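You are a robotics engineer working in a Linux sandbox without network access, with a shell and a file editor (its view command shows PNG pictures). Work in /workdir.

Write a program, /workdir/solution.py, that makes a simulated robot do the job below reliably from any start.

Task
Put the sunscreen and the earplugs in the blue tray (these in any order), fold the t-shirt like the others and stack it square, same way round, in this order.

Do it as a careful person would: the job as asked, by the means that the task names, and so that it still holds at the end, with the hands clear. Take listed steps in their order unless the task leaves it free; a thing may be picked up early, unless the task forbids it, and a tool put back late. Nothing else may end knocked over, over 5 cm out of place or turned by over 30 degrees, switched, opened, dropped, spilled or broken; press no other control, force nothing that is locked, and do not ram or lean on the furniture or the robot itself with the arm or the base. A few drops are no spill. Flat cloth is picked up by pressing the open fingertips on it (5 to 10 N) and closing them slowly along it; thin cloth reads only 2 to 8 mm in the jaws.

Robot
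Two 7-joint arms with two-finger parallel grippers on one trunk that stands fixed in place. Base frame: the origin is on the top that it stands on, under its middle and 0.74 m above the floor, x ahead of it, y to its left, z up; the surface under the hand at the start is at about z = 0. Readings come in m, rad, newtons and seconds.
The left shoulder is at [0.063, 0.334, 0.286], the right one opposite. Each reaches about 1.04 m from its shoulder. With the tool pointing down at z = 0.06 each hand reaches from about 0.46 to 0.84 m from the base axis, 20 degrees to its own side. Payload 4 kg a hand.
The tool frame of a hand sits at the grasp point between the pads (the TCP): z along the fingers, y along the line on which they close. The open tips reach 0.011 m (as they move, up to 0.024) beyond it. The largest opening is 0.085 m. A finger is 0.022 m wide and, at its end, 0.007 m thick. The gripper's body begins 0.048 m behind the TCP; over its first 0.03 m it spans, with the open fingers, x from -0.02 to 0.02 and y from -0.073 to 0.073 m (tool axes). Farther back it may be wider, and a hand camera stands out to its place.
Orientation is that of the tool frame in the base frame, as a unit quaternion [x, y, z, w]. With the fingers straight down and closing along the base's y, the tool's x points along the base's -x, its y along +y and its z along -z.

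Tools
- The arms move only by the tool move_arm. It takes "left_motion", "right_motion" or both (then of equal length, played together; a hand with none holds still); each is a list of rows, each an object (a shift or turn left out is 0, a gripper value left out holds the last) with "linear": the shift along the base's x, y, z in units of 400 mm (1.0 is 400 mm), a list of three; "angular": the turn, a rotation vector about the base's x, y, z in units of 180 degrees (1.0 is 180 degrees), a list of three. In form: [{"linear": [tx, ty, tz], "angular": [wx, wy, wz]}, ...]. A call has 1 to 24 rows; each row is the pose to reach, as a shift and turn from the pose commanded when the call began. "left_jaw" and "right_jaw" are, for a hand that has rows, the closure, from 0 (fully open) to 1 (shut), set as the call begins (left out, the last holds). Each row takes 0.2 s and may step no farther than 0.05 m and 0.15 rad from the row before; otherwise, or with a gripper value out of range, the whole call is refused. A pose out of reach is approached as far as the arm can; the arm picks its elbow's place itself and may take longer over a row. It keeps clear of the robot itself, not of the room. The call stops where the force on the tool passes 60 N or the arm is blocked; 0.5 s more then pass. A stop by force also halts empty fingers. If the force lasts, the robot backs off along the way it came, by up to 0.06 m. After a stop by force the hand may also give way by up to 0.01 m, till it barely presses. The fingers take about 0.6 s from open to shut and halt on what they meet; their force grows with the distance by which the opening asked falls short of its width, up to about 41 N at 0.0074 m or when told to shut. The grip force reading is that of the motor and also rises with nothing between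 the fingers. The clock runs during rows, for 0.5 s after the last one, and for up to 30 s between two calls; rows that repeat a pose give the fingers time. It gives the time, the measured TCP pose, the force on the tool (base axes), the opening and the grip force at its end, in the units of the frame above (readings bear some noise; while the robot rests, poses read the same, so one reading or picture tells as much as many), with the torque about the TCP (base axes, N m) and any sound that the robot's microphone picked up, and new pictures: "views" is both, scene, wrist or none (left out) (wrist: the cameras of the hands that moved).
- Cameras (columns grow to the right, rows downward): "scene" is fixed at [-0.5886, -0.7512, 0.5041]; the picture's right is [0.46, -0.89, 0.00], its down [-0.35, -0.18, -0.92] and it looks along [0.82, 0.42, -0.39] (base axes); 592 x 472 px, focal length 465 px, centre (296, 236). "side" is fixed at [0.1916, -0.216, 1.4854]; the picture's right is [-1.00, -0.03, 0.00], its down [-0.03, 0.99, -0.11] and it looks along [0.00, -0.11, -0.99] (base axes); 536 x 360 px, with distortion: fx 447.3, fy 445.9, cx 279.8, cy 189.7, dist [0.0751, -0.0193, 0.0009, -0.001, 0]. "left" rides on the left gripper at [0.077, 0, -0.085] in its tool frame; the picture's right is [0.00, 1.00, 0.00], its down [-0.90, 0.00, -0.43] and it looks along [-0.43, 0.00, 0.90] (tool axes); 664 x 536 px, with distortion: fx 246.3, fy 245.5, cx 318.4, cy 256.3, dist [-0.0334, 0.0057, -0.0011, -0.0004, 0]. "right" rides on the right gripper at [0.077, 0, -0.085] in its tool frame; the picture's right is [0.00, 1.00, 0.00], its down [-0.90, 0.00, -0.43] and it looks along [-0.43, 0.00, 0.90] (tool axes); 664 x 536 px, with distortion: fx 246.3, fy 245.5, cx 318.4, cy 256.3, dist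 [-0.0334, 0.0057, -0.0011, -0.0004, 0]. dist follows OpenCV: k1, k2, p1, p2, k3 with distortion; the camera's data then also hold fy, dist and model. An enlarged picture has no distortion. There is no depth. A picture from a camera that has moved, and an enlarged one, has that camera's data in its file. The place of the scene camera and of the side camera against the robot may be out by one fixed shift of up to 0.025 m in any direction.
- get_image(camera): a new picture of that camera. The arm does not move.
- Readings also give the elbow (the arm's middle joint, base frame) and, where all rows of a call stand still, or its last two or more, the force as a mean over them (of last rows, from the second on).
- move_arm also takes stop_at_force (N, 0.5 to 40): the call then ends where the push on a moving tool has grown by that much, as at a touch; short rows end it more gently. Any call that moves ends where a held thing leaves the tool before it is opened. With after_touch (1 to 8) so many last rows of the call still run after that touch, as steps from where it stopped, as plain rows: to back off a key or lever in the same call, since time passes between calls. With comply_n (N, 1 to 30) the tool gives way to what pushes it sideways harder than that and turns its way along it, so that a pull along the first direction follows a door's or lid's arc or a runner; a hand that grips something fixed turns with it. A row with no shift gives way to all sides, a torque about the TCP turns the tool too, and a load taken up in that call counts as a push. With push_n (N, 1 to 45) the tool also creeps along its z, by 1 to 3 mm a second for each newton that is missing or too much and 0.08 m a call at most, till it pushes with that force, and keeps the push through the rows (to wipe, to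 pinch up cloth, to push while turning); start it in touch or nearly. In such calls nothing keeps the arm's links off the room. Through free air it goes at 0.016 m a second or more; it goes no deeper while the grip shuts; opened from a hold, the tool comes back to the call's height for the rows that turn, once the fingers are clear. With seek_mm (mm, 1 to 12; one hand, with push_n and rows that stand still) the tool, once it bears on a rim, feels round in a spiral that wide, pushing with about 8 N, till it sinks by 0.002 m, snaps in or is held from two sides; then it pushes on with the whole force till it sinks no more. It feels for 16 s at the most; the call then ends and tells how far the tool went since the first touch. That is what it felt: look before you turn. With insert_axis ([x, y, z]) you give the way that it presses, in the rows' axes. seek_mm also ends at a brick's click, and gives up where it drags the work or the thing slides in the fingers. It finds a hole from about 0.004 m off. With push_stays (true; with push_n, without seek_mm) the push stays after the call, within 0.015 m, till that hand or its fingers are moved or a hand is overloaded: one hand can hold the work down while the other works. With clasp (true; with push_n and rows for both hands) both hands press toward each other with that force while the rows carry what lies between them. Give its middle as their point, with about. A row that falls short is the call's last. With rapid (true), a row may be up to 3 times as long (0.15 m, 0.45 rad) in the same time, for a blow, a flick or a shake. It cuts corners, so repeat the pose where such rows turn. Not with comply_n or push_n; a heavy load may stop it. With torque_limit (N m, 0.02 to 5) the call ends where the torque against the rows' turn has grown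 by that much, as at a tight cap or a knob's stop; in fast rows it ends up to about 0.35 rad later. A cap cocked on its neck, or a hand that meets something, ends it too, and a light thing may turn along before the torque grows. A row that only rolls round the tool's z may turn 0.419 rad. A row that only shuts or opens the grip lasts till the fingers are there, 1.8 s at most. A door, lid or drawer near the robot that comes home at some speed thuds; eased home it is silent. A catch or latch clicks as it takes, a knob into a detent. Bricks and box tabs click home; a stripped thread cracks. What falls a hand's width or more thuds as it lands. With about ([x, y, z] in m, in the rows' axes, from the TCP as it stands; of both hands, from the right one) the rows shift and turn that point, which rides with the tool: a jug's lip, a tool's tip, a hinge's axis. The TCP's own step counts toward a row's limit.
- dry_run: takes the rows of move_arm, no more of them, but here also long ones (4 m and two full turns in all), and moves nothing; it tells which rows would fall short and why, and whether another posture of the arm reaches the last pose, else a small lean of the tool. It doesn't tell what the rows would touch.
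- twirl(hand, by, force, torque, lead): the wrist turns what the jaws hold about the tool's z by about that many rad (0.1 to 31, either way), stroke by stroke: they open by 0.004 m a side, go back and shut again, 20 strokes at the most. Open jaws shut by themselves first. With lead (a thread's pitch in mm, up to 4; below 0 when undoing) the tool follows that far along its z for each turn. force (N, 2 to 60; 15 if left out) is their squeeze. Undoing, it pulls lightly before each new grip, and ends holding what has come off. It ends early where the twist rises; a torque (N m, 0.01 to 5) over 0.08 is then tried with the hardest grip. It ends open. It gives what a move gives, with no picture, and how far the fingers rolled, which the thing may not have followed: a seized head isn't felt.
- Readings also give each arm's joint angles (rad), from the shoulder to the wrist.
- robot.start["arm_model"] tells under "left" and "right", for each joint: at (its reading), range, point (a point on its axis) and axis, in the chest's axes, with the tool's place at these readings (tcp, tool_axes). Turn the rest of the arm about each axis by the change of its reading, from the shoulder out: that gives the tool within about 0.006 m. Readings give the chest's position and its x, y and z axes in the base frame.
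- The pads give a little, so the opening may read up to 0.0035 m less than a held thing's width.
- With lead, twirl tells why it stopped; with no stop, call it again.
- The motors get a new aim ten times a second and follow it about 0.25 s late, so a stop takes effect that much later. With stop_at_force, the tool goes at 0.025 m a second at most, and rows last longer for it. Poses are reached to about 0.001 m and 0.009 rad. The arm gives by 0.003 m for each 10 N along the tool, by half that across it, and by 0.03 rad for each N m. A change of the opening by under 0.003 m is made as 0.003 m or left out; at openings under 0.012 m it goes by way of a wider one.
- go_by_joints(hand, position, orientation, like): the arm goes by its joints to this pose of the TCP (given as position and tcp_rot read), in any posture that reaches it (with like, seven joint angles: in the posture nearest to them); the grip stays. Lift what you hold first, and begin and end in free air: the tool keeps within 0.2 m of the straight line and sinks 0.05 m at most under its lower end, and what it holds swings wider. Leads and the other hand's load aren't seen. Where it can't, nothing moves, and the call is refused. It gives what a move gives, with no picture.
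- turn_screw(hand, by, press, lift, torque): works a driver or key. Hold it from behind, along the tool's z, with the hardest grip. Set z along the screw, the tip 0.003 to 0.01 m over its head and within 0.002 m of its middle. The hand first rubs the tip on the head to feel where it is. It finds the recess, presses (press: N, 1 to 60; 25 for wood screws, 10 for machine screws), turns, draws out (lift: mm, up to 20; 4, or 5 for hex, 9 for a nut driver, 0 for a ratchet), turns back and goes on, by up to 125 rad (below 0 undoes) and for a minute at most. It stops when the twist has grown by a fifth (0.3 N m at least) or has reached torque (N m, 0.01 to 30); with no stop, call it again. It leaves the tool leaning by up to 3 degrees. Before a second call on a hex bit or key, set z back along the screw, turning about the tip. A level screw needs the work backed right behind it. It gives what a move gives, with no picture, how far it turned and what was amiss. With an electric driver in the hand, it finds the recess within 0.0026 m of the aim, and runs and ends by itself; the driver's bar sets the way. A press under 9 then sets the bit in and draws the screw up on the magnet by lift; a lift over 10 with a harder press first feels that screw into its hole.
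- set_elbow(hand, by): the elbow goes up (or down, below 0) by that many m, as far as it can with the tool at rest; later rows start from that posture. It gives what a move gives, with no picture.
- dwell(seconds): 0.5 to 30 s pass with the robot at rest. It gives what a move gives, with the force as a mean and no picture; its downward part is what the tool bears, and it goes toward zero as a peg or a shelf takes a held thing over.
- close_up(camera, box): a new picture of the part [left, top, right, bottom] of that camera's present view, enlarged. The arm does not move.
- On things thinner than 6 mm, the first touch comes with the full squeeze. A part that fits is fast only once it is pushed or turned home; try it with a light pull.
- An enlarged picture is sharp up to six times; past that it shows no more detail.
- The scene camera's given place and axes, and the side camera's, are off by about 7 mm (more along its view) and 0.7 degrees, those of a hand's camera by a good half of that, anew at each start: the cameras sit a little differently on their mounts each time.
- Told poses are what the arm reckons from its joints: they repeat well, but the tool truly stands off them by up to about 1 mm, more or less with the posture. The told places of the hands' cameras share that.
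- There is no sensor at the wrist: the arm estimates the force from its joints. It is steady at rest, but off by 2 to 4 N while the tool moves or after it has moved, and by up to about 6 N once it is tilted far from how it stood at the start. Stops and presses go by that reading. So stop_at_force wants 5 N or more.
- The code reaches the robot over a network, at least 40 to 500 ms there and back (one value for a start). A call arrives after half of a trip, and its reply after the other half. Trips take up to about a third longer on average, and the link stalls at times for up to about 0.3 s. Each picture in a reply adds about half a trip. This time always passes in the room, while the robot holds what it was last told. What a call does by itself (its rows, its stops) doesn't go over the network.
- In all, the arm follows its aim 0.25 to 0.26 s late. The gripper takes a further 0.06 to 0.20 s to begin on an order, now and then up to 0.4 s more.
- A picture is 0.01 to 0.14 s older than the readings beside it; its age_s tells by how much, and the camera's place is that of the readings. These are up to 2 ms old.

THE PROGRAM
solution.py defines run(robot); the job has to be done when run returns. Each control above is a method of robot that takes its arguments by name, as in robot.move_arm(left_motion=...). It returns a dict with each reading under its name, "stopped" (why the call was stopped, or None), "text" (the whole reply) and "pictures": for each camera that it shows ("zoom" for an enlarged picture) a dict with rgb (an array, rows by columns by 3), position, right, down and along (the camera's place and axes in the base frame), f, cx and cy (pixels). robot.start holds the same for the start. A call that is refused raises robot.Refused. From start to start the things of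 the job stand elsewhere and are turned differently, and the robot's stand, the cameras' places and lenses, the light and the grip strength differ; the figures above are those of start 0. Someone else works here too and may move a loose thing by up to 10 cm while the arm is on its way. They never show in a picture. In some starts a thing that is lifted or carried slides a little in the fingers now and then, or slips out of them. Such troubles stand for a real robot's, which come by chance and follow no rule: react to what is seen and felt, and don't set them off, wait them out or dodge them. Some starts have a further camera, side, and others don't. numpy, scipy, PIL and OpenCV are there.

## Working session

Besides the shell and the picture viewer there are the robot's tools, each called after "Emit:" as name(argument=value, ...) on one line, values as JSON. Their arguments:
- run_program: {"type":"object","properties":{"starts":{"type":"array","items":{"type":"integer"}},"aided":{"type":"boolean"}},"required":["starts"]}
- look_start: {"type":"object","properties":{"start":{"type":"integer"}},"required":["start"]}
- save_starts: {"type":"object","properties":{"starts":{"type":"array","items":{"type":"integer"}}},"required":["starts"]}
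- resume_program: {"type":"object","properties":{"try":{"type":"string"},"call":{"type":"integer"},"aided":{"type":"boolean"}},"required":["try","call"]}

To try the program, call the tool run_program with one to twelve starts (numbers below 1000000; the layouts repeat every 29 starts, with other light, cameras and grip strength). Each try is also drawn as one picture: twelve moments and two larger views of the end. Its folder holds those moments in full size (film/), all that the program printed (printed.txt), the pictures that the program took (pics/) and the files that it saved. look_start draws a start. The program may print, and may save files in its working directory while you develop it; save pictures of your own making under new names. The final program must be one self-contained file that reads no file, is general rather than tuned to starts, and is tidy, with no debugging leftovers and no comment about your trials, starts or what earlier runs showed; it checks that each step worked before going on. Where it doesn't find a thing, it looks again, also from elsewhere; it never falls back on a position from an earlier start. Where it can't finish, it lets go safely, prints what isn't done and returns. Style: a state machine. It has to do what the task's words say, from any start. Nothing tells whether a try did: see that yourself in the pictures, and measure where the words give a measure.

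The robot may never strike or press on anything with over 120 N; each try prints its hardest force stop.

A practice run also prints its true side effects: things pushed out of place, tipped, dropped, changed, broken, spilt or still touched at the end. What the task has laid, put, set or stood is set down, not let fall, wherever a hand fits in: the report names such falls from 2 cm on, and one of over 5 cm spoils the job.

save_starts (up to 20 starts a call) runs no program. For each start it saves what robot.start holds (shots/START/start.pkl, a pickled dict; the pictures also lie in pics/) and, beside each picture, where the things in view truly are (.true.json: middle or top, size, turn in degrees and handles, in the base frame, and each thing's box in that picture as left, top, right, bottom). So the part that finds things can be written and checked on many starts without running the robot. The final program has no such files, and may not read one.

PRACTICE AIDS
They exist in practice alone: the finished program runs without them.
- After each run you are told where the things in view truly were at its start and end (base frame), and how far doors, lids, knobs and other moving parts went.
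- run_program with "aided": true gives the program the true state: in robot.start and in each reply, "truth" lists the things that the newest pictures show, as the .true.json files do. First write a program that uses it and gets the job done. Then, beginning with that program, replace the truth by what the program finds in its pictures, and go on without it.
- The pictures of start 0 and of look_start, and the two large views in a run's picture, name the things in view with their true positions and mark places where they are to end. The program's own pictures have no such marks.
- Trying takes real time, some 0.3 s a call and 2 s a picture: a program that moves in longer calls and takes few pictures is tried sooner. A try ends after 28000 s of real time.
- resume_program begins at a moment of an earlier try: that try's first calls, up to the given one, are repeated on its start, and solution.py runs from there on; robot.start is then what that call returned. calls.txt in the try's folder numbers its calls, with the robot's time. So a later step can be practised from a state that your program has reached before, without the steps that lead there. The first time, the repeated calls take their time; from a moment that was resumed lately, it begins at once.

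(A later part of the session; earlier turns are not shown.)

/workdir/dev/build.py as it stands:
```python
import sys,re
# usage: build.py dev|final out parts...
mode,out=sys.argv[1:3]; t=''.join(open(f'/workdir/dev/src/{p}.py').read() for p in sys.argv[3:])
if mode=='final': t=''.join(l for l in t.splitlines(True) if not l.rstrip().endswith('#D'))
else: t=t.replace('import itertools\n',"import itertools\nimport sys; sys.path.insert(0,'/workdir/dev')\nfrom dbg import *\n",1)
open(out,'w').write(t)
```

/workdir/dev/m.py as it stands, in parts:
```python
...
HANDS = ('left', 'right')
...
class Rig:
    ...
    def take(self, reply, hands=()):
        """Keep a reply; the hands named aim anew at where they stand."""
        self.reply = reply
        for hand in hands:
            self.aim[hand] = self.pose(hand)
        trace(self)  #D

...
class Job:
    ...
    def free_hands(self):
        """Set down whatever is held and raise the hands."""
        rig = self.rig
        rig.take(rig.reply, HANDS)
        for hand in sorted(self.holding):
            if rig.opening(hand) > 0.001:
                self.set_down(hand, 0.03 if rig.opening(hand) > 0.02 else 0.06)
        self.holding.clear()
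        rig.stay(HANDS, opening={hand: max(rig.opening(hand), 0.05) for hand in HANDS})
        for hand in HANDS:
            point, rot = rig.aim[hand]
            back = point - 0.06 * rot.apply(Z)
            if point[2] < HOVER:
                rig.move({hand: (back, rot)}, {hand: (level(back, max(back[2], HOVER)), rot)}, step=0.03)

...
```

```bash
cd /workdir/dev && python - <<'E'
p='src/d_job.py'; t=open(p).read()
t=t.replace("        rig.take(rig.reply, HANDS)\n        for hand in sorted(self.holding):","        rig.take(rig.robot.dwell(seconds=0.8), HANDS)\n        for hand in sorted(self.holding):")
open(p,'w').write(t)
E
python build.py dev ../solution.py a_base b_see c_plan d_job && python build.py dev m.py a_base b_see c_plan d_job && grep -n -A6 "left the tool" /workdir/runs/020_start602/log.txt | cut -c1-260 | head -12
```

```text
60:[52 t=119.8 w=216] | l [0.4, 0.66, 0.35] F[3.1, -3.7, 1.5] o85.1 g0 | r [0.119, -0.234, 0.067] F[-1.9, -0.1, -0.7] o4.3 g3 stopped in row 4 (right hand): the held thing left the tool; the commanded pose is now the measured one stopped in row 4 (right hand):
61:      TROUBLE a move ended early: stopped in row 4 (right hand): the held thing left the tool; the commanded pose is now the measured one
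62:[53 t=119.8 w=216] | l [0.4, 0.66, 0.35] F[3.1, -3.7, 1.5] o85.1 g0 | r [0.119, -0.234, 0.067] F[-1.9, -0.1, -0.7] o4.3 g3 stopped in row 4 (right hand): the held thing left the tool; the commanded pose is now the measured one stopped in row 4 (right hand):
63-[54 t=120.9 w=217] | l [0.4, 0.66, 0.35] F[3.1, -3.6, 1.5] o85.1 g0 | r [0.119, -0.234, 0.06] F[-0.2, -0.1, 0.7] o0.0 g18 
64-[55 t=122.2 w=218] | l [0.4, 0.66, 0.35] F[3.2, -3.6, 1.6] o85.1 g0 | r [0.119, -0.234, 0.06] F[-0.2, -0.1, 0.5] o18.2 g0 
65-[56 t=123.4 w=219] | l [0.4, 0.66, 0.35] F[3.1, -3.6, 1.6] o85.1 g0 | r [0.119, -0.234, 0.06] F[-0.2, -0.1, 0.6] o50.2 g0 
66-[57 t=125.5 w=222] | l [0.4, 0.66, 0.35] F[3.2, -3.6, 1.6] o85.1 g0 | r [0.134, -0.208, 0.21] F[0.2, -0.5, -2.0] o50.2 g0 
67-      STATE survey
68-[58 t=127.3 w=224] | l [0.451, 0.62, 0.42] F[0.9, -4.3, -1.9] o85.1 g0 | r [0.134, -0.208, 0.21] F[0.2, -0.3, -2.1] o50.2 g0 
```

Emit:
run_program(starts=[609,610,611,612,613,616,622,624,625,626,634,635], aided=true)

```text
start 609: the program ran to its end; ended at 327 s after 163 calls; force stops 0; side effects: none; picture: runs/021_start609/film.png
truly, at the start (base frame, m): sunscreen middle [0.085, -0.174, 0.056], turned 50.0 degrees; blue tray top [0.44, -0.73, 0.004], turned 90.0 degrees; earplugs middle [0.081, -0.612, 0.023], turned 139.0 degrees; orange t-shirt middle [0.413, -0.279, 0.011], its own corners (two of the hem, then the upper outer ends) [[0.64, -0.564, 0.002], [0.62, -0.086, 0.001], [0.301, 0.089, 0.009], [0.329, -0.601, 0.001]], the middle of its top edge [0.217, -0.243, 0.002], 65% lying open; blue tray middle [0.44, -0.73, 0.02], turned 90.0 degrees
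truly, at the end (base frame, m): sunscreen middle [0.381, -0.752, 0.06], turned -25.0 degrees; blue tray top [0.44, -0.73, 0.004], turned 90.0 degrees; earplugs middle [0.496, -0.729, 0.027], turned -146.0 degrees; orange t-shirt middle [0.383, 0.309, 0.053], its own corners (two of the hem, then the upper outer ends) [[0.267, 0.244, 0.043], [0.277, 0.349, 0.044], [0.276, 0.327, 0.048], [0.281, 0.305, 0.064]], the middle of its top edge [0.199, 0.288, 0.041], 29% lying open; folded orange t-shirt middle [0.366, 0.308, 0.029], turned 92.0 degrees; folded orange t-shirt middle [0.371, 0.314, 0.01], turned 90.0 degrees; blue tray middle [0.44, -0.73, 0.02], turned 90.0 degrees; padlock middle [0.08, -0.47, 0.008], turned -93.0 degrees
pinch left 6.1 3.2
pinch right 6.8 4.8
held [3.2, 4.5]
strip [0.692 0.264]
pinch left 8.0 7.7
pinch right 9.4 6.7
held [8.3, 6.7]
stack (array([-0.004, -0.004]), np.float64(1.5)) [-0.007  0.005  0.37   0.304  0.064]
Done.

start 610: the program ran to its end; ended at 381 s after 174 calls; force stops 0; side effects: none; picture: runs/021_start610/film.png
truly, at the start (base frame, m): sunscreen middle [0.103, 0.07, 0.056], turned 37.0 degrees; blue tray top [0.44, -0.33, 0.004], turned 90.0 degrees; earplugs middle [0.172, -0.163, 0.023], turned 22.0 degrees; orange t-shirt middle [0.417, 0.148, 0.011], its own corners (two of the hem, then the upper outer ends) [[0.656, -0.126, 0.002], [0.614, 0.35, 0.002], [0.287, 0.51, 0.009], [0.347, -0.178, 0.001]], the middle of its top edge [0.218, 0.174, 0.002], 66% lying open; blue tray middle [0.44, -0.33, 0.02], turned 90.0 degrees
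truly, at the end (base frame, m): sunscreen middle [0.385, -0.352, 0.06], turned -38.0 degrees; blue tray top [0.44, -0.33, 0.004], turned 90.0 degrees; earplugs middle [0.492, -0.327, 0.027], turned -38.0 degrees; orange t-shirt middle [0.462, 0.708, 0.052], its own corners (two of the hem, then the upper outer ends) [[0.346, 0.673, 0.044], [0.36, 0.793, 0.043], [0.365, 0.719, 0.049], [0.347, 0.692, 0.058]], the middle of its top edge [0.27, 0.732, 0.041], 30% lying open; blue tray middle [0.44, -0.33, 0.02], turned 90.0 degrees
pinch right 7.0 4.0
pinch left 5.7 6.8
held [4.3, 3.7]
strip [0.692 0.27 ]
pinch right 9.7 8.4
pinch left 9.3 8.4
held [8.1, 8.1]
stack (array([-0.002,  0.008]), np.float64(-0.5)) [-0.008  0.003  0.362  0.293  0.062]
Done.

start 611: the program ran to its end; ended at 359 s after 175 calls; force stops 0; side effects: none; picture: runs/021_start611/film.png
truly, at the start (base frame, m): sunscreen middle [0.059, -0.099, 0.056], turned 32.0 degrees; blue tray top [0.44, -0.43, 0.004], turned 90.0 degrees; earplugs middle [0.18, -0.278, 0.023], turned 151.0 degrees; orange t-shirt middle [0.434, 0.035, 0.011], its own corners (two of the hem, then the upper outer ends) [[0.665, -0.246, 0.002], [0.637, 0.231, 0.001], [0.315, 0.401, 0.009], [0.354, -0.288, 0.001]], the middle of its top edge [0.236, 0.067, 0.002], 65% lying open; blue tray middle [0.44, -0.43, 0.02], turned 90.0 degrees
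truly, at the end (base frame, m): sunscreen middle [0.389, -0.453, 0.06], turned -73.0 degrees; blue tray top [0.44, -0.43, 0.004], turned 90.0 degrees; earplugs middle [0.496, -0.429, 0.027], turned 120.0 degrees; orange t-shirt middle [0.487, 0.638, 0.053], its own corners (two of the hem, then the upper outer ends) [[0.37, 0.522, 0.043], [0.372, 0.664, 0.046], [0.409, 0.613, 0.05], [0.378, 0.602, 0.054]], the middle of its top edge [0.304, 0.625, 0.041], 30% lying open; blue tray middle [0.44, -0.43, 0.02], turned 90.0 degrees; folded orange t-shirt middle [0.47, 0.628, 0.029], turned 97.0 degrees
pinch right 8.7 4.4
pinch left 5.0 8.2
held [7.1, 4.4]
strip [0.696 0.274]
pinch right 9.8 7.5
pinch left 9.3 7.5
held [7.1, 5.4]
stack (array([0.006, 0.014]), np.float64(-1.0)) [0.003 0.002 0.363 0.304 0.064]
Done.

start 612: the program ran to its end; ended at 352 s after 175 calls; force stops 0; side effects: none; picture: runs/021_start612/film.png
truly, at the start (base frame, m): sunscreen middle [0.163, 0.118, 0.056], turned -116.0 degrees; blue tray top [0.44, -0.33, 0.004], turned 90.0 degrees; earplugs middle [0.014, 0.165, 0.023], turned 28.0 degrees; orange t-shirt middle [0.417, 0.148, 0.011], its own corners (two of the hem, then the upper outer ends) [[0.656, -0.126, 0.002], [0.614, 0.35, 0.002], [0.287, 0.51, 0.009], [0.347, -0.178, 0.001]], the middle of its top edge [0.218, 0.174, 0.002], 66% lying open; blue tray middle [0.44, -0.33, 0.02], turned 90.0 degrees
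truly, at the end (base frame, m): sunscreen middle [0.385, -0.353, 0.06], turned 169.0 degrees; blue tray top [0.44, -0.33, 0.004], turned 90.0 degrees; earplugs middle [0.494, -0.328, 0.027], turned -91.0 degrees; orange t-shirt middle [0.431, 0.745, 0.053], its own corners (two of the hem, then the upper outer ends) [[0.315, 0.692, 0.043], [0.332, 0.79, 0.042], [0.337, 0.72, 0.044], [0.32, 0.73, 0.055]], the middle of its top edge [0.24, 0.723, 0.041], 31% lying open; blue tray middle [0.44, -0.33, 0.02], turned 90.0 degrees
pinch right 7.6 4.8
pinch left 5.0 6.0
held [4.0, 4.8]
strip [0.693 0.272]
pinch right 8.7 7.2
pinch left 8.0 8.0
held [8.8, 6.4]
stack (array([-0.01 ,  0.006]), np.float64(0.0)) [-0.014  0.007  0.361  0.308  0.062]
Done.

start 613: the program ran to its end; ended at 418 s after 201 calls; force stops 0; side effects: none; picture: runs/021_start613/film.png
truly, at the start (base frame, m): sunscreen middle [0.103, 0.094, 0.056], turned -121.0 degrees; blue tray top [0.44, -0.33, 0.004], turned 90.0 degrees; earplugs middle [0.151, -0.189, 0.023], turned 70.0 degrees; orange t-shirt middle [0.433, 0.133, 0.011], its own corners (two of the hem, then the upper outer ends) [[0.658, -0.153, 0.002], [0.641, 0.324, 0.001], [0.322, 0.501, 0.009], [0.347, -0.188, 0.001]], the middle of its top edge [0.237, 0.169, 0.002], 65% lying open; blue tray middle [0.44, -0.33, 0.02], turned 90.0 degrees
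truly, at the end (base frame, m): sunscreen middle [0.383, -0.353, 0.06], turned 150.0 degrees; blue tray top [0.44, -0.33, 0.004], turned 90.0 degrees; earplugs middle [0.495, -0.328, 0.027], turned 10.0 degrees; orange t-shirt middle [0.424, 0.7, 0.052], its own corners (two of the hem, then the upper outer ends) [[0.309, 0.626, 0.044], [0.334, 0.748, 0.044], [0.315, 0.714, 0.052], [0.312, 0.69, 0.046]], the middle of its top edge [0.233, 0.703, 0.041], 31% lying open; blue tray middle [0.44, -0.33, 0.02], turned 90.0 degrees; padlock middle [0.08, -0.07, 0.008], turned -93.0 degrees
pinch right 6.0 5.3
pinch left 5.0 4.0
held [3.5, 4.7]
strip [0.694 0.268]
pinch right 8.0 7.5
pinch left 8.0 7.5
held [8.0, 7.5]
stack (array([-0.006,  0.   ]), np.float64(-2.0)) [-0.009 -0.004  0.364  0.314  0.06 ]
Not done: the t-shirt is not square with the pile.

start 616: the program ran to its end; ended at 388 s after 165 calls; force stops 0; side effects: none; picture: runs/021_start616/film.png
truly, at the start (base frame, m): sunscreen middle [0.125, -0.085, 0.056], turned 172.0 degrees; blue tray top [0.44, -0.68, 0.004], turned 90.0 degrees; earplugs middle [0.071, -0.534, 0.023], turned 156.0 degrees; orange t-shirt middle [0.417, -0.202, 0.011], its own corners (two of the hem, then the upper outer ends) [[0.656, -0.476, 0.002], [0.614, 0.0, 0.002], [0.287, 0.16, 0.009], [0.347, -0.528, 0.001]], the middle of its top edge [0.218, -0.176, 0.002], 66% lying open; padlock middle [0.08, -0.42, 0.008], turned -93.0 degrees
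truly, at the end (base frame, m): sunscreen middle [0.382, -0.705, 0.06], turned 52.0 degrees; blue tray top [0.44, -0.68, 0.004], turned 90.0 degrees; earplugs middle [0.496, -0.683, 0.027], turned -130.0 degrees; orange t-shirt middle [0.401, 0.374, 0.053], its own corners (two of the hem, then the upper outer ends) [[0.289, 0.305, 0.043], [0.293, 0.396, 0.052], [0.292, 0.359, 0.044], [0.311, 0.351, 0.068]], the middle of its top edge [0.221, 0.326, 0.041], 29% lying open; folded orange t-shirt middle [0.379, 0.366, 0.029], turned 100.0 degrees; folded orange t-shirt middle [0.382, 0.372, 0.01], turned 97.0 degrees; blue tray middle [0.44, -0.68, 0.02], turned 90.0 degrees; padlock middle [0.08, -0.42, 0.008], turned -93.0 degrees
pinch left 6.0 4.3
pinch right 6.2 5.9
held [4.0, 3.7]
strip [0.692 0.27 ]
pinch left 8.1 7.7
pinch right 9.7 8.1
held [8.1, 8.1]
stack (array([0.002, 0.002]), np.float64(2.5)) [-0.002  0.006  0.37   0.304  0.062]
Done.

start 622: the program ran to its end; ended at 375 s after 174 calls; force stops 0; side effects: none; picture: runs/021_start622/film.png
truly, at the start (base frame, m): sunscreen middle [0.097, 0.027, 0.056], turned 166.0 degrees; blue tray top [0.44, -0.33, 0.004], turned 90.0 degrees; earplugs middle [0.071, -0.159, 0.023], turned -175.0 degrees; orange t-shirt middle [0.433, 0.145, 0.011], its own corners (two of the hem, then the upper outer ends) [[0.667, -0.133, 0.002], [0.634, 0.343, 0.001], [0.31, 0.51, 0.009], [0.357, -0.179, 0.001]], the middle of its top edge [0.235, 0.175, 0.002], 66% lying open; blue tray middle [0.44, -0.33, 0.02], turned 90.0 degrees
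truly, at the end (base frame, m): sunscreen middle [0.386, -0.354, 0.06], turned 91.0 degrees; blue tray top [0.44, -0.33, 0.004], turned 90.0 degrees; earplugs middle [0.496, -0.327, 0.027], turned 125.0 degrees; orange t-shirt middle [0.485, 0.749, 0.053], its own corners (two of the hem, then the upper outer ends) [[0.368, 0.658, 0.045], [0.378, 0.794, 0.044], [0.389, 0.754, 0.043], [0.379, 0.698, 0.064]], the middle of its top edge [0.293, 0.722, 0.041], 29% lying open; blue tray middle [0.44, -0.33, 0.02], turned 90.0 degrees
pinch right 6.6 5.2
pinch left 5.4 4.8
held [4.4, 3.6]
strip [0.692 0.272]
pinch right 8.8 7.2
pinch left 9.4 6.0
held [6.0, 6.4]
stack (array([-0.006,  0.006]), np.float64(2.5)) [-0.01   0.002  0.363  0.295  0.062]
Done.

start 624: the program ran to its end; ended at 340 s after 173 calls; force stops 0; side effects: none; picture: runs/021_start624/film.png
truly, at the start (base frame, m): sunscreen middle [0.043, 0.127, 0.056], turned 85.0 degrees; blue tray top [0.44, -0.33, 0.004], turned 90.0 degrees; earplugs middle [0.048, -0.188, 0.023], turned 159.0 degrees; orange t-shirt middle [0.4, 0.122, 0.011], its own corners (two of the hem, then the upper outer ends) [[0.631, -0.159, 0.002], [0.604, 0.318, 0.001], [0.282, 0.488, 0.009], [0.321, -0.201, 0.001]], the middle of its top edge [0.203, 0.154, 0.002], 65% lying open; blue tray middle [0.44, -0.33, 0.02], turned 90.0 degrees
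truly, at the end (base frame, m): sunscreen middle [0.386, -0.356, 0.06], turned -5.0 degrees; blue tray top [0.44, -0.33, 0.004], turned 90.0 degrees; earplugs middle [0.497, -0.331, 0.027], turned 99.0 degrees; orange t-shirt middle [0.417, 0.723, 0.053], its own corners (two of the hem, then the upper outer ends) [[0.302, 0.664, 0.05], [0.327, 0.766, 0.044], [0.327, 0.707, 0.04], [0.314, 0.701, 0.044]], the middle of its top edge [0.222, 0.725, 0.041], 31% lying open; blue tray middle [0.44, -0.33, 0.02], turned 90.0 degrees
pinch right 6.0 4.7
pinch left 7.1 3.1
held [3.1, 4.7]
strip [0.694 0.266]
pinch right 8.6 8.1
pinch left 8.0 7.5
held [7.3, 7.3]
stack (array([-0.002,  0.01 ]), np.float64(1.0)) [-0.01   0.002  0.359  0.309  0.07 ]
Done.

start 625: the program ran to its end; ended at 298 s after 161 calls; force stops 0; side effects: none; picture: runs/021_start625/film.png
truly, at the start (base frame, m): sunscreen middle [0.126, -0.22, 0.056], turned -130.0 degrees; blue tray top [0.44, -0.73, 0.004], turned 90.0 degrees; earplugs middle [0.128, -0.658, 0.023], turned 103.0 degrees; orange t-shirt middle [0.412, -0.274, 0.011], its own corners (two of the hem, then the upper outer ends) [[0.643, -0.555, 0.002], [0.615, -0.079, 0.002], [0.293, 0.092, 0.009], [0.332, -0.597, 0.001]], the middle of its top edge [0.214, -0.242, 0.002], 65% lying open; padlock middle [0.08, -0.47, 0.008], turned -93.0 degrees
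truly, at the end (base frame, m): sunscreen middle [0.387, -0.757, 0.06], turned 170.0 degrees; blue tray top [0.44, -0.73, 0.004], turned 90.0 degrees; earplugs middle [0.493, -0.731, 0.027], turned 163.0 degrees; orange t-shirt middle [0.376, 0.292, 0.053], its own corners (two of the hem, then the upper outer ends) [[0.283, 0.246, 0.044], [0.258, 0.339, 0.044], [0.28, 0.283, 0.04], [0.257, 0.272, 0.053]], the middle of its top edge [0.186, 0.286, 0.041], 31% lying open; folded orange t-shirt middle [0.358, 0.296, 0.029], turned 93.0 degrees; folded orange t-shirt middle [0.363, 0.302, 0.01], turned 90.0 degrees; blue tray middle [0.44, -0.73, 0.02], turned 90.0 degrees; padlock middle [0.08, -0.47, 0.008], turned -93.0 degrees
pinch left 6.2 5.3
pinch right 5.4 6.6
held [3.5, 3.2]
strip [0.683 0.268]
pinch left 9.1 6.6
pinch right 9.2 6.3
held [5.6, 6.6]
stack (array([-0.008,  0.004]), np.float64(2.0)) [-0.009 -0.004  0.365  0.3    0.064]
Done.

start 626: the program ran to its end; ended at 305 s after 162 calls; force stops 0; side effects: none; picture: runs/021_start626/film.png
truly, at the start (base frame, m): sunscreen middle [0.064, -0.125, 0.056], turned -117.0 degrees; blue tray top [0.44, -0.73, 0.004], turned 90.0 degrees; earplugs middle [0.107, -0.612, 0.023], turned -123.0 degrees; orange t-shirt middle [0.407, -0.26, 0.011], its own corners (two of the hem, then the upper outer ends) [[0.634, -0.545, 0.002], [0.614, -0.068, 0.001], [0.294, 0.107, 0.009], [0.323, -0.582, 0.001]], the middle of its top edge [0.211, -0.226, 0.002], 65% lying open; folded orange t-shirt middle [0.449, 0.322, 0.029], turned 87.0 degrees; folded orange t-shirt middle [0.455, 0.327, 0.01], turned 85.0 degrees; padlock middle [0.08, -0.47, 0.008], turned -93.0 degrees
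truly, at the end (base frame, m): sunscreen middle [0.384, -0.752, 0.06], turned 124.0 degrees; blue tray top [0.44, -0.73, 0.004], turned 90.0 degrees; earplugs middle [0.498, -0.729, 0.027], turned -62.0 degrees; orange t-shirt middle [0.469, 0.321, 0.053], its own corners (two of the hem, then the upper outer ends) [[0.352, 0.271, 0.043], [0.348, 0.388, 0.043], [0.374, 0.323, 0.056], [0.372, 0.354, 0.066]], the middle of its top edge [0.289, 0.305, 0.041], 29% lying open; folded orange t-shirt middle [0.451, 0.322, 0.029], turned 87.0 degrees; folded orange t-shirt middle [0.456, 0.328, 0.01], turned 85.0 degrees; blue tray middle [0.44, -0.73, 0.02], turned 90.0 degrees; padlock middle [0.08, -0.47, 0.008], turned -93.0 degrees
pinch left 6.0 6.0
pinch right 5.0 5.3
held [3.7, 5.3]
strip [0.69  0.268]
pinch left 8.0 6.9
pinch right 9.1 6.4
held [6.4, 6.9]
stack (array([ 0.   , -0.008]), np.float64(3.5)) [-0.003  0.002  0.363  0.306  0.062]
Done.

start 634: the program ran to its end; ended at 353 s after 199 calls; force stops 0; side effects: ww tray was pushed out of place; picture: runs/021_start634/film.png
truly, at the start (base frame, m): sunscreen middle [0.072, -0.633, 0.056], turned -28.0 degrees; blue tray top [0.39, -0.78, 0.004], turned 90.0 degrees; earplugs middle [0.072, -0.723, 0.023], turned 24.0 degrees; orange t-shirt middle [0.375, -0.318, 0.011], its own corners (two of the hem, then the upper outer ends) [[0.613, -0.593, 0.002], [0.572, -0.117, 0.001], [0.246, 0.044, 0.009], [0.304, -0.644, 0.001]], the middle of its top edge [0.177, -0.292, 0.002], 65% lying open; blue tray middle [0.39, -0.78, 0.02], turned 90.0 degrees; folded orange t-shirt middle [0.338, 0.236, 0.029], turned 95.0 degrees; folded orange t-shirt middle [0.343, 0.242, 0.01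], turned 92.0 degrees
truly, at the end (base frame, m): sunscreen middle [0.404, -0.816, 0.06], turned 23.0 degrees; blue tray top [0.46, -0.788, 0.004], turned 92.0 degrees; earplugs middle [0.516, -0.787, 0.027], turned 103.0 degrees; orange t-shirt middle [0.363, 0.24, 0.054], its own corners (two of the hem, then the upper outer ends) [[0.253, 0.194, 0.042], [0.264, 0.24, 0.053], [0.278, 0.238, 0.04], [0.252, 0.266, 0.061]], the middle of its top edge [0.171, 0.222, 0.041], 29% lying open; folded orange t-shirt middle [0.339, 0.236, 0.029], turned 95.0 degrees; folded orange t-shirt middle [0.343, 0.242, 0.01], turned 92.0 degrees; padlock middle [0.03, -0.52, 0.008], turned -93.0 degrees; blue tray middle [0.46, -0.788, 0.02], turned 92.0 degrees
pinch left 7.8 2.7
pinch left 11.4 4.4
pinch right 6.1 4.4
held [4.4, 4.4]
strip [0.684 0.27 ]
pinch left 9.8 6.5
pinch right 8.1 8.0
held [6.0, 8.0]
stack (array([-0.002,  0.004]), np.float64(3.0)) [-0.005 -0.001  0.371  0.295  0.066]
Done.

start 635: the program ran to its end; ended at 327 s after 164 calls; force stops 0; side effects: none; picture: runs/021_start635/film.png
truly, at the start (base frame, m): sunscreen middle [0.118, -0.224, 0.056], turned -114.0 degrees; blue tray top [0.44, -0.68, 0.004], turned 90.0 degrees; earplugs middle [0.074, -0.638, 0.023], turned -88.0 degrees; orange t-shirt middle [0.417, -0.229, 0.011], its own corners (two of the hem, then the upper outer ends) [[0.654, -0.505, 0.002], [0.616, -0.029, 0.001], [0.29, 0.134, 0.009], [0.344, -0.554, 0.001]], the middle of its top edge [0.219, -0.201, 0.002], 66% lying open; blue tray middle [0.44, -0.68, 0.02], turned 90.0 degrees
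truly, at the end (base frame, m): sunscreen middle [0.386, -0.709, 0.06], turned 156.0 degrees; blue tray top [0.44, -0.68, 0.004], turned 90.0 degrees; earplugs middle [0.495, -0.683, 0.027], turned -13.0 degrees; orange t-shirt middle [0.382, 0.38, 0.053], its own corners (two of the hem, then the upper outer ends) [[0.272, 0.362, 0.043], [0.303, 0.441, 0.043], [0.292, 0.416, 0.041], [0.288, 0.38, 0.054]], the middle of its top edge [0.196, 0.414, 0.041], 30% lying open; folded orange t-shirt middle [0.361, 0.383, 0.029], turned 76.0 degrees; folded orange t-shirt middle [0.367, 0.388, 0.01], turned 74.0 degrees; blue tray middle [0.44, -0.68, 0.02], turned 90.0 degrees; padlock middle [0.08, -0.42, 0.008], turned -93.0 degrees
pinch left 6.0 4.9
pinch right 6.0 3.5
held [4.3, 3.5]
strip [0.692 0.26 ]
pinch left 8.0 7.6
pinch right 8.1 6.7
held [8.4, 6.7]
stack (array([-0.004,  0.002]), np.float64(1.5)) [-0.007  0.008  0.365  0.307  0.062]
Done.
```

```bash
cd /workdir/dev && cut -c1-250 /workdir/runs/021_start634/log.txt | head -120
```

```text
[0 t=0.0 w=1] | l [0.374, -0.044, 0.245] F[0.0, 0.0, 0.0] o85.2 g0 | r [0.41, -0.631, 0.321] F[0.0, 0.0, 0.0] o85.2 g0 
      STATE survey
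[1 t=5.4 w=7] | l [0.45, 0.62, 0.42] F[1.6, -0.5, 0.5] o85.2 g0 | r [0.41, -0.631, 0.321] F[-0.2, 0.1, -0.6] o85.2 g0 
      like [-0.64, 0.44, 0.0, 0.94, -0.0, 1.77, 0.64] got [-0.639, 0.435, 0.012, 0.935, -0.01, 1.77, 0.649]
[2 t=14.4 w=20] | l [0.45, 0.62, 0.419] F[0.8, 0.3, 0.5] o85.2 g0 | r [0.45, -0.58, 0.42] F[-1.0, -1.1, -0.2] o85.2 g0 
      like [-0.57, 0.37, 0.0, 1.03, 0.0, 1.74, 0.57] got [-0.581, 0.374, -0.017, 1.031, 0.009, 1.737, 0.565]
[3 t=15.1 w=22] | l [0.45, 0.62, 0.419] F[1.9, -0.3, -0.1] o85.2 g0 | r [0.45, -0.58, 0.42] F[-0.9, -1.2, -0.2] o85.2 g0 
[6 t=18.5 w=31] | l [0.45, 0.22, 0.419] F[0.3, -0.7, 0.3] o85.2 g0 | r [0.45, -0.181, 0.42] F[1.1, -0.7, 0.0] o85.2 g0 
[9 t=21.4 w=41] | l [0.27, 0.151, 0.319] F[0.4, -1.0, 1.0] o85.2 g0 | r [0.271, -0.15, 0.32] F[-0.3, -0.2, 0.7] o85.2 g0 
[12 t=25.1 w=50] | l [0.36, 0.4, 0.38] F[3.0, -1.2, 1.0] o85.2 g0 | r [0.27, -0.581, 0.34] F[-0.2, -1.1, -0.1] o85.2 g0 
      calibrate 531 [0.49, 1.04] [-0.1, -0.2, 0.7, -0.5, 0.1, 0.0, 1.2, 0.3, -0.8, -0.2, -0.3, 0.8]
      item sunscreen [([0.072, -0.632, 0.056], np.True_, 0.79), ([0.071, -0.632, 0.056], np.True_, 0.78), ([0.067, -0.636, 0.021], 180, 0.52), ([0.069, -0.635, 0.025], 180, 0.53)]
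      item earplugs [([0.071, -0.721, 0.023], np.True_, 0.85), ([0.071, -0.721, 0.023], np.True_, 0.84), ([0.071, -0.722, 0.026], 60, 0.75), ([0.069, -0.722, 0.026], 51, 0.75)]
      Box(centre=array([ 0.389     , -0.77900004,  0.        ]), yaw=0.0, length=0.21999996495246887, width=0.17199998688697815, top=0.04) Box(centre=array([0.34496272, 0.24376822, 0.        ]), yaw=4.899095058441162, length=0.3637022931575775, width
      STATE stow
[15 t=40.5 w=104] | l [0.4, 0.66, 0.35] F[1.1, -0.4, -0.2] o85.2 g0 | r [0.27, -0.58, 0.34] F[-0.2, -1.0, -0.1] o85.2 g0 
      like [-0.77, 0.39, -0.0, 1.23, 0.0, 1.52, 0.42] got [-0.777, 0.391, -0.005, 1.227, 0.003, 1.524, 0.424]
[16 t=45.2 w=116] | l [0.4, 0.66, 0.35] F[1.2, -0.2, -0.1] o85.2 g0 | r [0.072, -0.632, 0.21] F[-0.1, -0.1, 0.4] o85.2 g0 
      like [-1.53, 0.11, 0.0, 2.08, 0.0, 0.94, -0.04] got [-1.487, 0.113, 0.052, 2.082, -0.007, 0.949, -0.03]
      dry every row is in reach
      dry every row is in reach
[17 t=46.6 w=118] | l [0.4, 0.66, 0.35] F[1.2, -0.3, -0.2] o85.2 g0 | r [0.072, -0.632, 0.159] F[0.4, -1.1, 0.9] o85.2 g0 
      still 0.88 [-0.001, 0.001, 0.0]
[19 t=49.7 w=123] | l [0.4, 0.66, 0.35] F[1.3, -0.3, -0.3] o85.2 g0 | r [0.071, -0.632, 0.116] F[-0.6, -0.2, 0.7] o85.2 g0 
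      still 0.92 [-0.002, 0.001, 0.0]
[21 t=52.1 w=127] | l [0.4, 0.66, 0.35] F[1.3, -0.3, -0.2] o85.2 g0 | r [0.071, -0.632, 0.073] F[-0.7, -0.8, 0.2] o85.2 g0 
      still 0.73 [-0.002, 0.0, 0.0]
[23 t=54.0 w=132] | l [0.4, 0.66, 0.35] F[1.1, -0.3, -0.3] o85.2 g0 | r [0.071, -0.632, 0.074] F[-0.2, -1.1, 0.1] o41.7 g41 
[24 t=57.1 w=137] | l [0.4, 0.66, 0.35] F[1.1, -0.8, 0.5] o85.2 g0 | r [0.333, -0.804, 0.134] F[-0.6, -2.3, -1.6] o28.1 g40 
[25 t=58.1 w=138] | l [0.4, 0.66, 0.35] F[1.1, -0.8, 0.7] o85.2 g0 | r [0.334, -0.806, 0.113] F[-2.6, 0.8, 15.0] o28.1 g41 
[26 t=59.1 w=140] | l [0.4, 0.66, 0.35] F[1.2, -1.3, 1.0] o85.2 g0 | r [0.334, -0.806, 0.113] F[0.7, -0.7, 0.3] o28.1 g41 stopped in row 1 (right hand): the force on the tool changed by as much as was asked; the commanded pose now lies on the row's l
[27 t=60.3 w=142] | l [0.4, 0.66, 0.35] F[1.1, -0.8, 1.4] o85.2 g0 | r [0.334, -0.805, 0.113] F[-0.2, -1.5, 0.6] o28.1 g41 stopped in row 1 (right hand): the force on the tool changed by as much as was asked; the commanded pose now lies on the row's 
[28 t=61.5 w=144] | l [0.4, 0.66, 0.35] F[1.1, -0.8, 1.3] o85.2 g0 | r [0.334, -0.805, 0.113] F[0.0, -1.6, -0.3] o45.6 g0 
[29 t=62.8 w=145] | l [0.4, 0.66, 0.35] F[1.0, -0.8, 1.3] o85.2 g0 | r [0.334, -0.804, 0.21] F[-0.2, 0.0, 0.1] o45.6 g0 
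      STATE survey
[30 t=64.3 w=147] | l [0.45, 0.62, 0.42] F[0.5, 0.2, -0.4] o85.2 g0 | r [0.334, -0.804, 0.21] F[-0.1, -0.1, 0.6] o45.6 g0 
      like [-0.64, 0.44, 0.0, 0.94, -0.0, 1.77, 0.64] got [-0.639, 0.433, 0.003, 0.941, 0.002, 1.765, 0.642]
[31 t=66.9 w=149] | l [0.45, 0.62, 0.42] F[0.5, 0.2, -0.4] o85.2 g0 | r [0.45, -0.579, 0.42] F[-0.6, -0.8, 0.7] o45.6 g0 
      like [-0.57, 0.37, 0.0, 1.03, 0.0, 1.74, 0.57] got [-0.574, 0.372, -0.005, 1.033, 0.003, 1.738, 0.574]
[32 t=68.1 w=151] | l [0.45, 0.62, 0.42] F[1.0, 0.2, 2.2] o85.2 g0 | r [0.45, -0.581, 0.42] F[0.5, -2.1, -0.1] o85.2 g0 
[35 t=70.9 w=156] | l [0.45, 0.22, 0.419] F[0.7, 1.8, 1.6] o85.2 g0 | r [0.45, -0.18, 0.42] F[0.5, -2.0, 0.3] o85.2 g0 
[38 t=73.9 w=162] | l [0.27, 0.15, 0.319] F[0.5, 0.1, 2.1] o85.2 g0 | r [0.271, -0.151, 0.32] F[-0.6, -0.9, 0.4] o85.2 g0 
[41 t=77.3 w=169] | l [0.36, 0.401, 0.38] F[1.6, 0.1, -0.5] o85.2 g0 | r [0.27, -0.581, 0.339] F[0.3, -1.2, -0.1] o85.2 g0 
      item sunscreen [([0.315, -0.807, 0.056], np.True_, 0.83), ([0.314, -0.806, 0.056], np.True_, 0.83), ([0.324, -0.805, 0.021], -20, 0.55), ([0.325, -0.792, 0.021], -2, 0.53)]
      item earplugs [([0.073, -0.721, 0.023], np.True_, 0.92), ([0.071, -0.721, 0.023], np.True_, 0.93), ([0.069, -0.723, 0.025], 42, 0.83), ([0.07, -0.722, 0.026], 50, 0.83)]
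      Box(centre=array([ 0.45924199, -0.78825855,  0.        ]), yaw=1.9091278314590454, length=0.22087843310832977, width=0.1718390543460846, top=0.04) Box(centre=array([0.34496272, 0.24376822, 0.        ]), yaw=4.899095058441162, length=0.363702293
      STATE stow
[44 t=87.4 w=191] | l [0.4, 0.66, 0.35] F[2.0, 1.1, 1.5] o85.2 g0 | r [0.27, -0.581, 0.339] F[0.2, -0.8, 0.0] o85.2 g0 
      like [-0.77, 0.39, -0.0, 1.23, 0.0, 1.52, 0.42] got [-0.756, 0.391, 0.026, 1.23, -0.007, 1.524, 0.431]
[45 t=91.4 w=198] | l [0.4, 0.66, 0.35] F[2.0, 1.2, 1.5] o85.2 g0 | r [0.314, -0.806, 0.21] F[-0.4, -1.6, 1.2] o85.2 g0 
      like [-1.08, 0.62, 0.0, 1.3, 0.0, 1.22, 1.08] got [-1.075, 0.621, 0.012, 1.302, -0.009, 1.22, 1.084]
      dry every row is in reach
      dry every row is in reach
[46 t=92.8 w=200] | l [0.4, 0.66, 0.35] F[2.0, 1.2, 1.4] o85.2 g0 | r [0.314, -0.806, 0.16] F[-1.1, -0.3, 1.7] o85.2 g0 
      still 0.84 [0.001, -0.001, 0.0]
[48 t=95.2 w=205] | l [0.4, 0.66, 0.35] F[2.0, 1.2, 1.6] o85.2 g0 | r [0.314, -0.805, 0.116] F[-0.8, -1.0, 0.9] o85.2 g0 
      still 0.91 [0.001, -0.002, 0.0]
[50 t=97.6 w=210] | l [0.4, 0.66, 0.35] F[2.0, 1.3, 1.7] o85.2 g0 | r [0.314, -0.806, 0.074] F[0.0, -0.2, 0.2] o85.2 g0 
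      still 0.85 [0.0, -0.001, 0.0]
[52 t=99.4 w=214] | l [0.4, 0.66, 0.35] F[2.0, 1.0, 1.6] o85.2 g0 | r [0.314, -0.806, 0.074] F[0.9, -2.3, 0.8] o41.7 g40 
[53 t=103.5 w=221] | l [0.4, 0.66, 0.35] F[2.0, 1.1, 1.5] o85.2 g0 | r [0.404, -0.816, 0.135] F[-0.4, 0.0, -1.8] o41.7 g41 
[54 t=104.5 w=222] | l [0.4, 0.66, 0.35] F[2.2, 1.2, 1.6] o85.2 g0 | r [0.404, -0.815, 0.103] F[-1.2, -1.5, 0.1] o41.7 g40 
[55 t=106.6 w=225] | l [0.4, 0.66, 0.35] F[2.1, 1.1, 1.6] o85.2 g0 | r [0.404, -0.815, 0.078] F[-0.2, -0.1, 1.1] o41.7 g41 stopped in row 1 (right hand): the force on the tool changed by as much as was asked; the commanded pose now lies on the row's 
[56 t=107.5 w=227] | l [0.4, 0.66, 0.35] F[2.0, 1.2, 1.8] o85.2 g0 | r [0.404, -0.815, 0.078] F[0.3, -0.6, 1.9] o59.7 g0 
[57 t=109.8 w=230] | l [0.4, 0.66, 0.35] F[2.1, 1.0, 1.7] o85.2 g0 | r [0.405, -0.815, 0.209] F[-0.1, -1.3, -0.1] o59.7 g0 
      STATE survey
[58 t=111.4 w=232] | l [0.45, 0.62, 0.42] F[1.1, 0.6, 0.2] o85.2 g0 | r [0.405, -0.815, 0.209] F[-0.1, -1.3, 0.0] o59.7 g0 
      like [-0.64, 0.44, 0.0, 0.94, -0.0, 1.77, 0.64] got [-0.641, 0.442, 0.003, 0.925, -0.003, 1.778, 0.644]
[59 t=113.9 w=235] | l [0.45, 0.62, 0.42] F[0.9, 0.6, 0.0] o85.2 g0 | r [0.45, -0.579, 0.42] F[-0.5, -1.6, -0.2] o59.7 g0 
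      like [-0.57, 0.37, 0.0, 1.03, 0.0, 1.74, 0.57] got [-0.592, 0.372, -0.033, 1.033, 0.01, 1.735, 0.565]
[60 t=115.2 w=237] | l [0.45, 0.619, 0.42] F[0.8, -0.8, 2.3] o85.2 g0 | r [0.45, -0.581, 0.419] F[0.4, -1.3, -0.1] o85.2 g0 
[63 t=118.6 w=244] | l [0.45, 0.22, 0.42] F[0.3, 0.6, 1.1] o85.2 g0 | r [0.45, -0.181, 0.42] F[-1.3, -1.7, 1.2] o85.2 g0 
[66 t=121.7 w=251] | l [0.27, 0.15, 0.32] F[1.8, -1.9, 1.1] o85.2 g0 | r [0.27, -0.15, 0.319] F[0.1, -1.2, 0.8] o85.2 g0 
[69 t=125.2 w=258] | l [0.361, 0.4, 0.38] F[0.2, -0.8, 1.4] o85.2 g0 | r [0.27, -0.581, 0.34] F[0.1, -1.4, 1.6] o85.2 g0 
      item sunscreen [([0.403, -0.816, 0.056], np.True_, 0.87), ([0.403, -0.816, 0.057], np.True_, 0.87), ([0.416, -0.795, 0.021], 60, 0.56), ([0.407, -0.782, 0.021], 80, 0.54)]
      item earplugs [([0.073, -0.72, 0.025], np.True_, 0.93), ([0.072, -0.721, 0.023], np.True_, 0.94), ([0.069, -0.721, 0.026], 42, 0.85), ([0.069, -0.722, 0.026], 42, 0.84)]
      Box(centre=array([ 0.45947725, -0.78831744,  0.        ]), yaw=1.909156322479248, length=0.22187788379192352, width=0.17237202417850495, top=0.04) Box(centre=array([0.34496272, 0.24376822, 0.        ]), yaw=4.899095058441162, length=0.363702293
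      STATE stow
[72 t=136.3 w=277] | l [0.401, 0.66, 0.35] F[1.6, 1.4, 1.6] o85.2 g0 | r [0.27, -0.58, 0.34] F[0.0, -1.4, 1.3] o85.2 g0 
      like [-0.77, 0.39, -0.0, 1.23, 0.0, 1.52, 0.42] got [-0.759, 0.387, 0.026, 1.232, -0.016, 1.518, 0.436]
[73 t=140.9 w=284] | l [0.401, 0.66, 0.35] F[2.2, 0.2, 0.6] o85.2 g0 | r [0.073, -0.721, 0.211] F[-0.3, -0.9, 0.4] o85.2 g0 
      like [-1.54, 0.3, 0.0, 1.83, 0.0, 1.01, -0.03] got [-1.513, 0.3, 0.033, 1.833, -0.01, 1.009, -0.024]
      dry every row is in reach
      dry every row is in reach
[74 t=142.4 w=286] | l [0.401, 0.66, 0.35] F[2.4, 0.2, 0.0] o85.2 g0 | r [0.072, -0.721, 0.117] F[-0.1, -0.8, -0.3] o85.2 g0 
      still 0.94 [-0.002, 0.0, 0.0]
[76 t=144.9 w=290] | l [0.401, 0.66, 0.35] F[2.2, 0.2, 0.2] o85.2 g0 | r [0.072, -0.72, 0.074] F[-0.8, -0.7, 0.2] o85.2 g0 
      still 0.93 [-0.002, 0.0, 0.0]
[78 t=147.3 w=295] | l [0.401, 0.66, 0.35] F[2.3, 0.3, 0.3] o85.2 g0 | r [0.072, -0.72, 0.031] F[0.1, -1.1, 1.0] o85.2 g0 
      still 0.59 [-0.002, 0.0, 0.0]
[80 t=149.3 w=299] | l [0.401, 0.66, 0.35] F[2.3, 0.2, 0.3] o85.2 g0 | r [0.072, -0.72, 0.032] F[-0.6, -0.7, 1.4] o50.0 g38 
[81 t=152.6 w=305] | l [0.401, 0.66, 0.35] F[2.4, 0.5, 0.3] o85.2 g0 | r [0.328, -0.952, 0.091] F[0.6, -0.8, 0.6] o50.0 g39 
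[82 t=156.3 w=311] | l [0.401, 0.66, 0.35] F[2.2, 0.5, 0.2] o85.2 g0 | r [0.514, -0.787, 0.09] F[-0.2, -1.7, 0.5] o50.0 g39 
[83 t=157.4 w=314] | l [0.401, 0.66, 0.35] F[2.3, 0.5, 0.2] o85.2 g0 | r [0.513, -0.786, 0.06] F[0.3, -1.9, 0.4] o50.0 g39 
[84 t=159.2 w=317] | l [0.401, 0.66, 0.35] F[2.1, 0.5, 0.2] o85.2 g0 | r [0.514, -0.786, 0.04] F[-0.7, -1.7, 1.0] o50.0 g39 stopped in row 1 (right hand): the force on the tool changed by as much as was asked; the commanded pose now lies on the row's
[85 t=160.4 w=319] | l [0.401, 0.66, 0.35] F[2.2, 0.5, 0.3] o85.2 g0 | r [0.514, -0.786, 0.04] F[-0.2, -2.2, 0.1] o68.3 g0 
[86 t=162.2 w=321] | l [0.401, 0.66, 0.35] F[2.2, 0.5, 0.1] o85.2 g0 | r [0.514, -0.786, 0.21] F[0.6, -1.2, -0.4] o68.3 g0 
      STATE survey
[87 t=164.4 w=324] | l [0.45, 0.62, 0.42] F[2.0, 0.2, -0.2] o85.2 g0 | r [0.514, -0.787, 0.21] F[0.2, -1.6, 0.7] o68.3 g0 
      like [-0.64, 0.44, 0.0, 0.94, -0.0, 1.77, 0.64] got [-0.642, 0.435, 0.005, 0.935, -0.005, 1.768, 0.641]
[88 t=166.7 w=328] | l [0.45, 0.62, 0.42] F[2.0, 0.2, -0.2] o85.2 g0 | r [0.45, -0.58, 0.42] F[0.5, -1.5, 0.8] o68.3 g0 
      like [-0.57, 0.37, 0.0, 1.03, 0.0, 1.74, 0.57] got [-0.583, 0.375, -0.014, 1.031, 0.005, 1.738, 0.567]
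[89 t=168.0 w=329] | l [0.45, 0.62, 0.42] F[-0.2, 0.7, -0.6] o85.2 g0 | r [0.45, -0.58, 0.42] F[0.1, -1.9, 0.1] o85.2 g0 
[92 t=170.7 w=336] | l [0.45, 0.22, 0.42] F[1.6, 2.1, -0.1] o85.2 g0 | r [0.45, -0.18, 0.42] F[-0.4, -2.3, -1.0] o85.2 g0 
[95 t=173.7 w=343] | l [0.27, 0.15, 0.32] F[1.3, 0.1, 0.3] o85.2 g0 | r [0.271, -0.15, 0.32] F[0.8, -1.8, 0.0] o85.2 g0 
[98 t=177.5 w=350] | l [0.361, 0.4, 0.38] F[2.0, 1.2, 1.2] o85.2 g0 | r [0.271, -0.58, 0.34] F[-0.2, 0.1, 0.9] o85.2 g0 
      item sunscreen [([0.403, -0.817, 0.056], np.True_, 0.72), ([0.403, -0.817, 0.056], np.True_, 0.72), ([0.415, -0.793, 0.021], 60, 0.55), ([0.407, -0.78, 0.021], 82, 0.54)]
      item earplugs [([0.516, -0.787, 0.024], np.True_, 0.9), ([0.516, -0.787, 0.024], np.True_, 0.9), ([0.516, -0.786, 0.03], 108, 0.81), ([0.518, -0.791, 0.026], 120, 0.8)]
      Box(centre=array([ 0.45972082, -0.78848457,  0.        ]), yaw=1.877853512763977, length=0.22201288831233978, width=0.17210533809661865, top=0.04) Box(centre=array([0.34496272, 0.24376822, 0.        ]), yaw=4.899095058441162, length=0.363702293
      STATE fold_sides
[101 t=187.0 w=367] | l [0.3, -0.112, 0.42] F[1.8, 0.0, 1.0] o85.2 g0 | r [0.271, -0.58, 0.34] F[-0.1, 0.0, 0.8] o85.2 g0 
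      like [1.07, 0.49, 0.0, 0.85, 0.0, 1.8, -1.07] got [1.056, 0.487, -0.024, 0.853, 0.009, 1.801, -1.077]
[102 t=188.7 w=370] | l [0.301, -0.112, 0.42] F[1.5, -0.3, 1.5] o85.2 g0 | r [0.3, -0.432, 0.42] F[-0.6, -0.2, 0.1] o85.2 g0 
      like [-0.4, -0.12, 0.0, 1.61, 0.0, 1.65, 0.4] got [-0.361, -0.126, 0.035, 1.613, 0.007, 1.655, 0.394]
[103 t=189.7 w=371] | l [0.301, -0.112, 0.42] F[1.2, -0.3, 1.3] o85.2 g0 | r [0.3, -0.432, 0.42] F[-0.7, -0.5, -0.1] o85.2 g0 
[106 t=192.2 w=378] | l [0.495, -0.159, 0.42] F[2.1, 1.1, 0.3] o85.2 g0 | r [0.499, -0.512, 0.421] F[-1.4, -1.3, -0.4] o85.2 g0 
      hem [0.5854, -0.485, 0.0] shoulder [0.2081, -0.4197, 0.0]
      {'right': (182.70294599140456, array([-0., -0.,  0.])), 'left': (220.70294599140456, array([-16.67821773, -14.34702245,   0.        ]))}
[109 t=196.7 w=387] | l [0.495, -0.159, 0.42] F[1.9, 1.2, 0.3] o85.2 g0 | r [0.251, -0.78, 0.35] F[-0.4, -0.6, 0.9] o85.2 g0 
      like [-1.17, 0.43, 0.0, 1.17, 0.0, 1.54, 0.3] got [-1.152, 0.429, 0.037, 1.169, -0.016, 1.546, 0.316]
```

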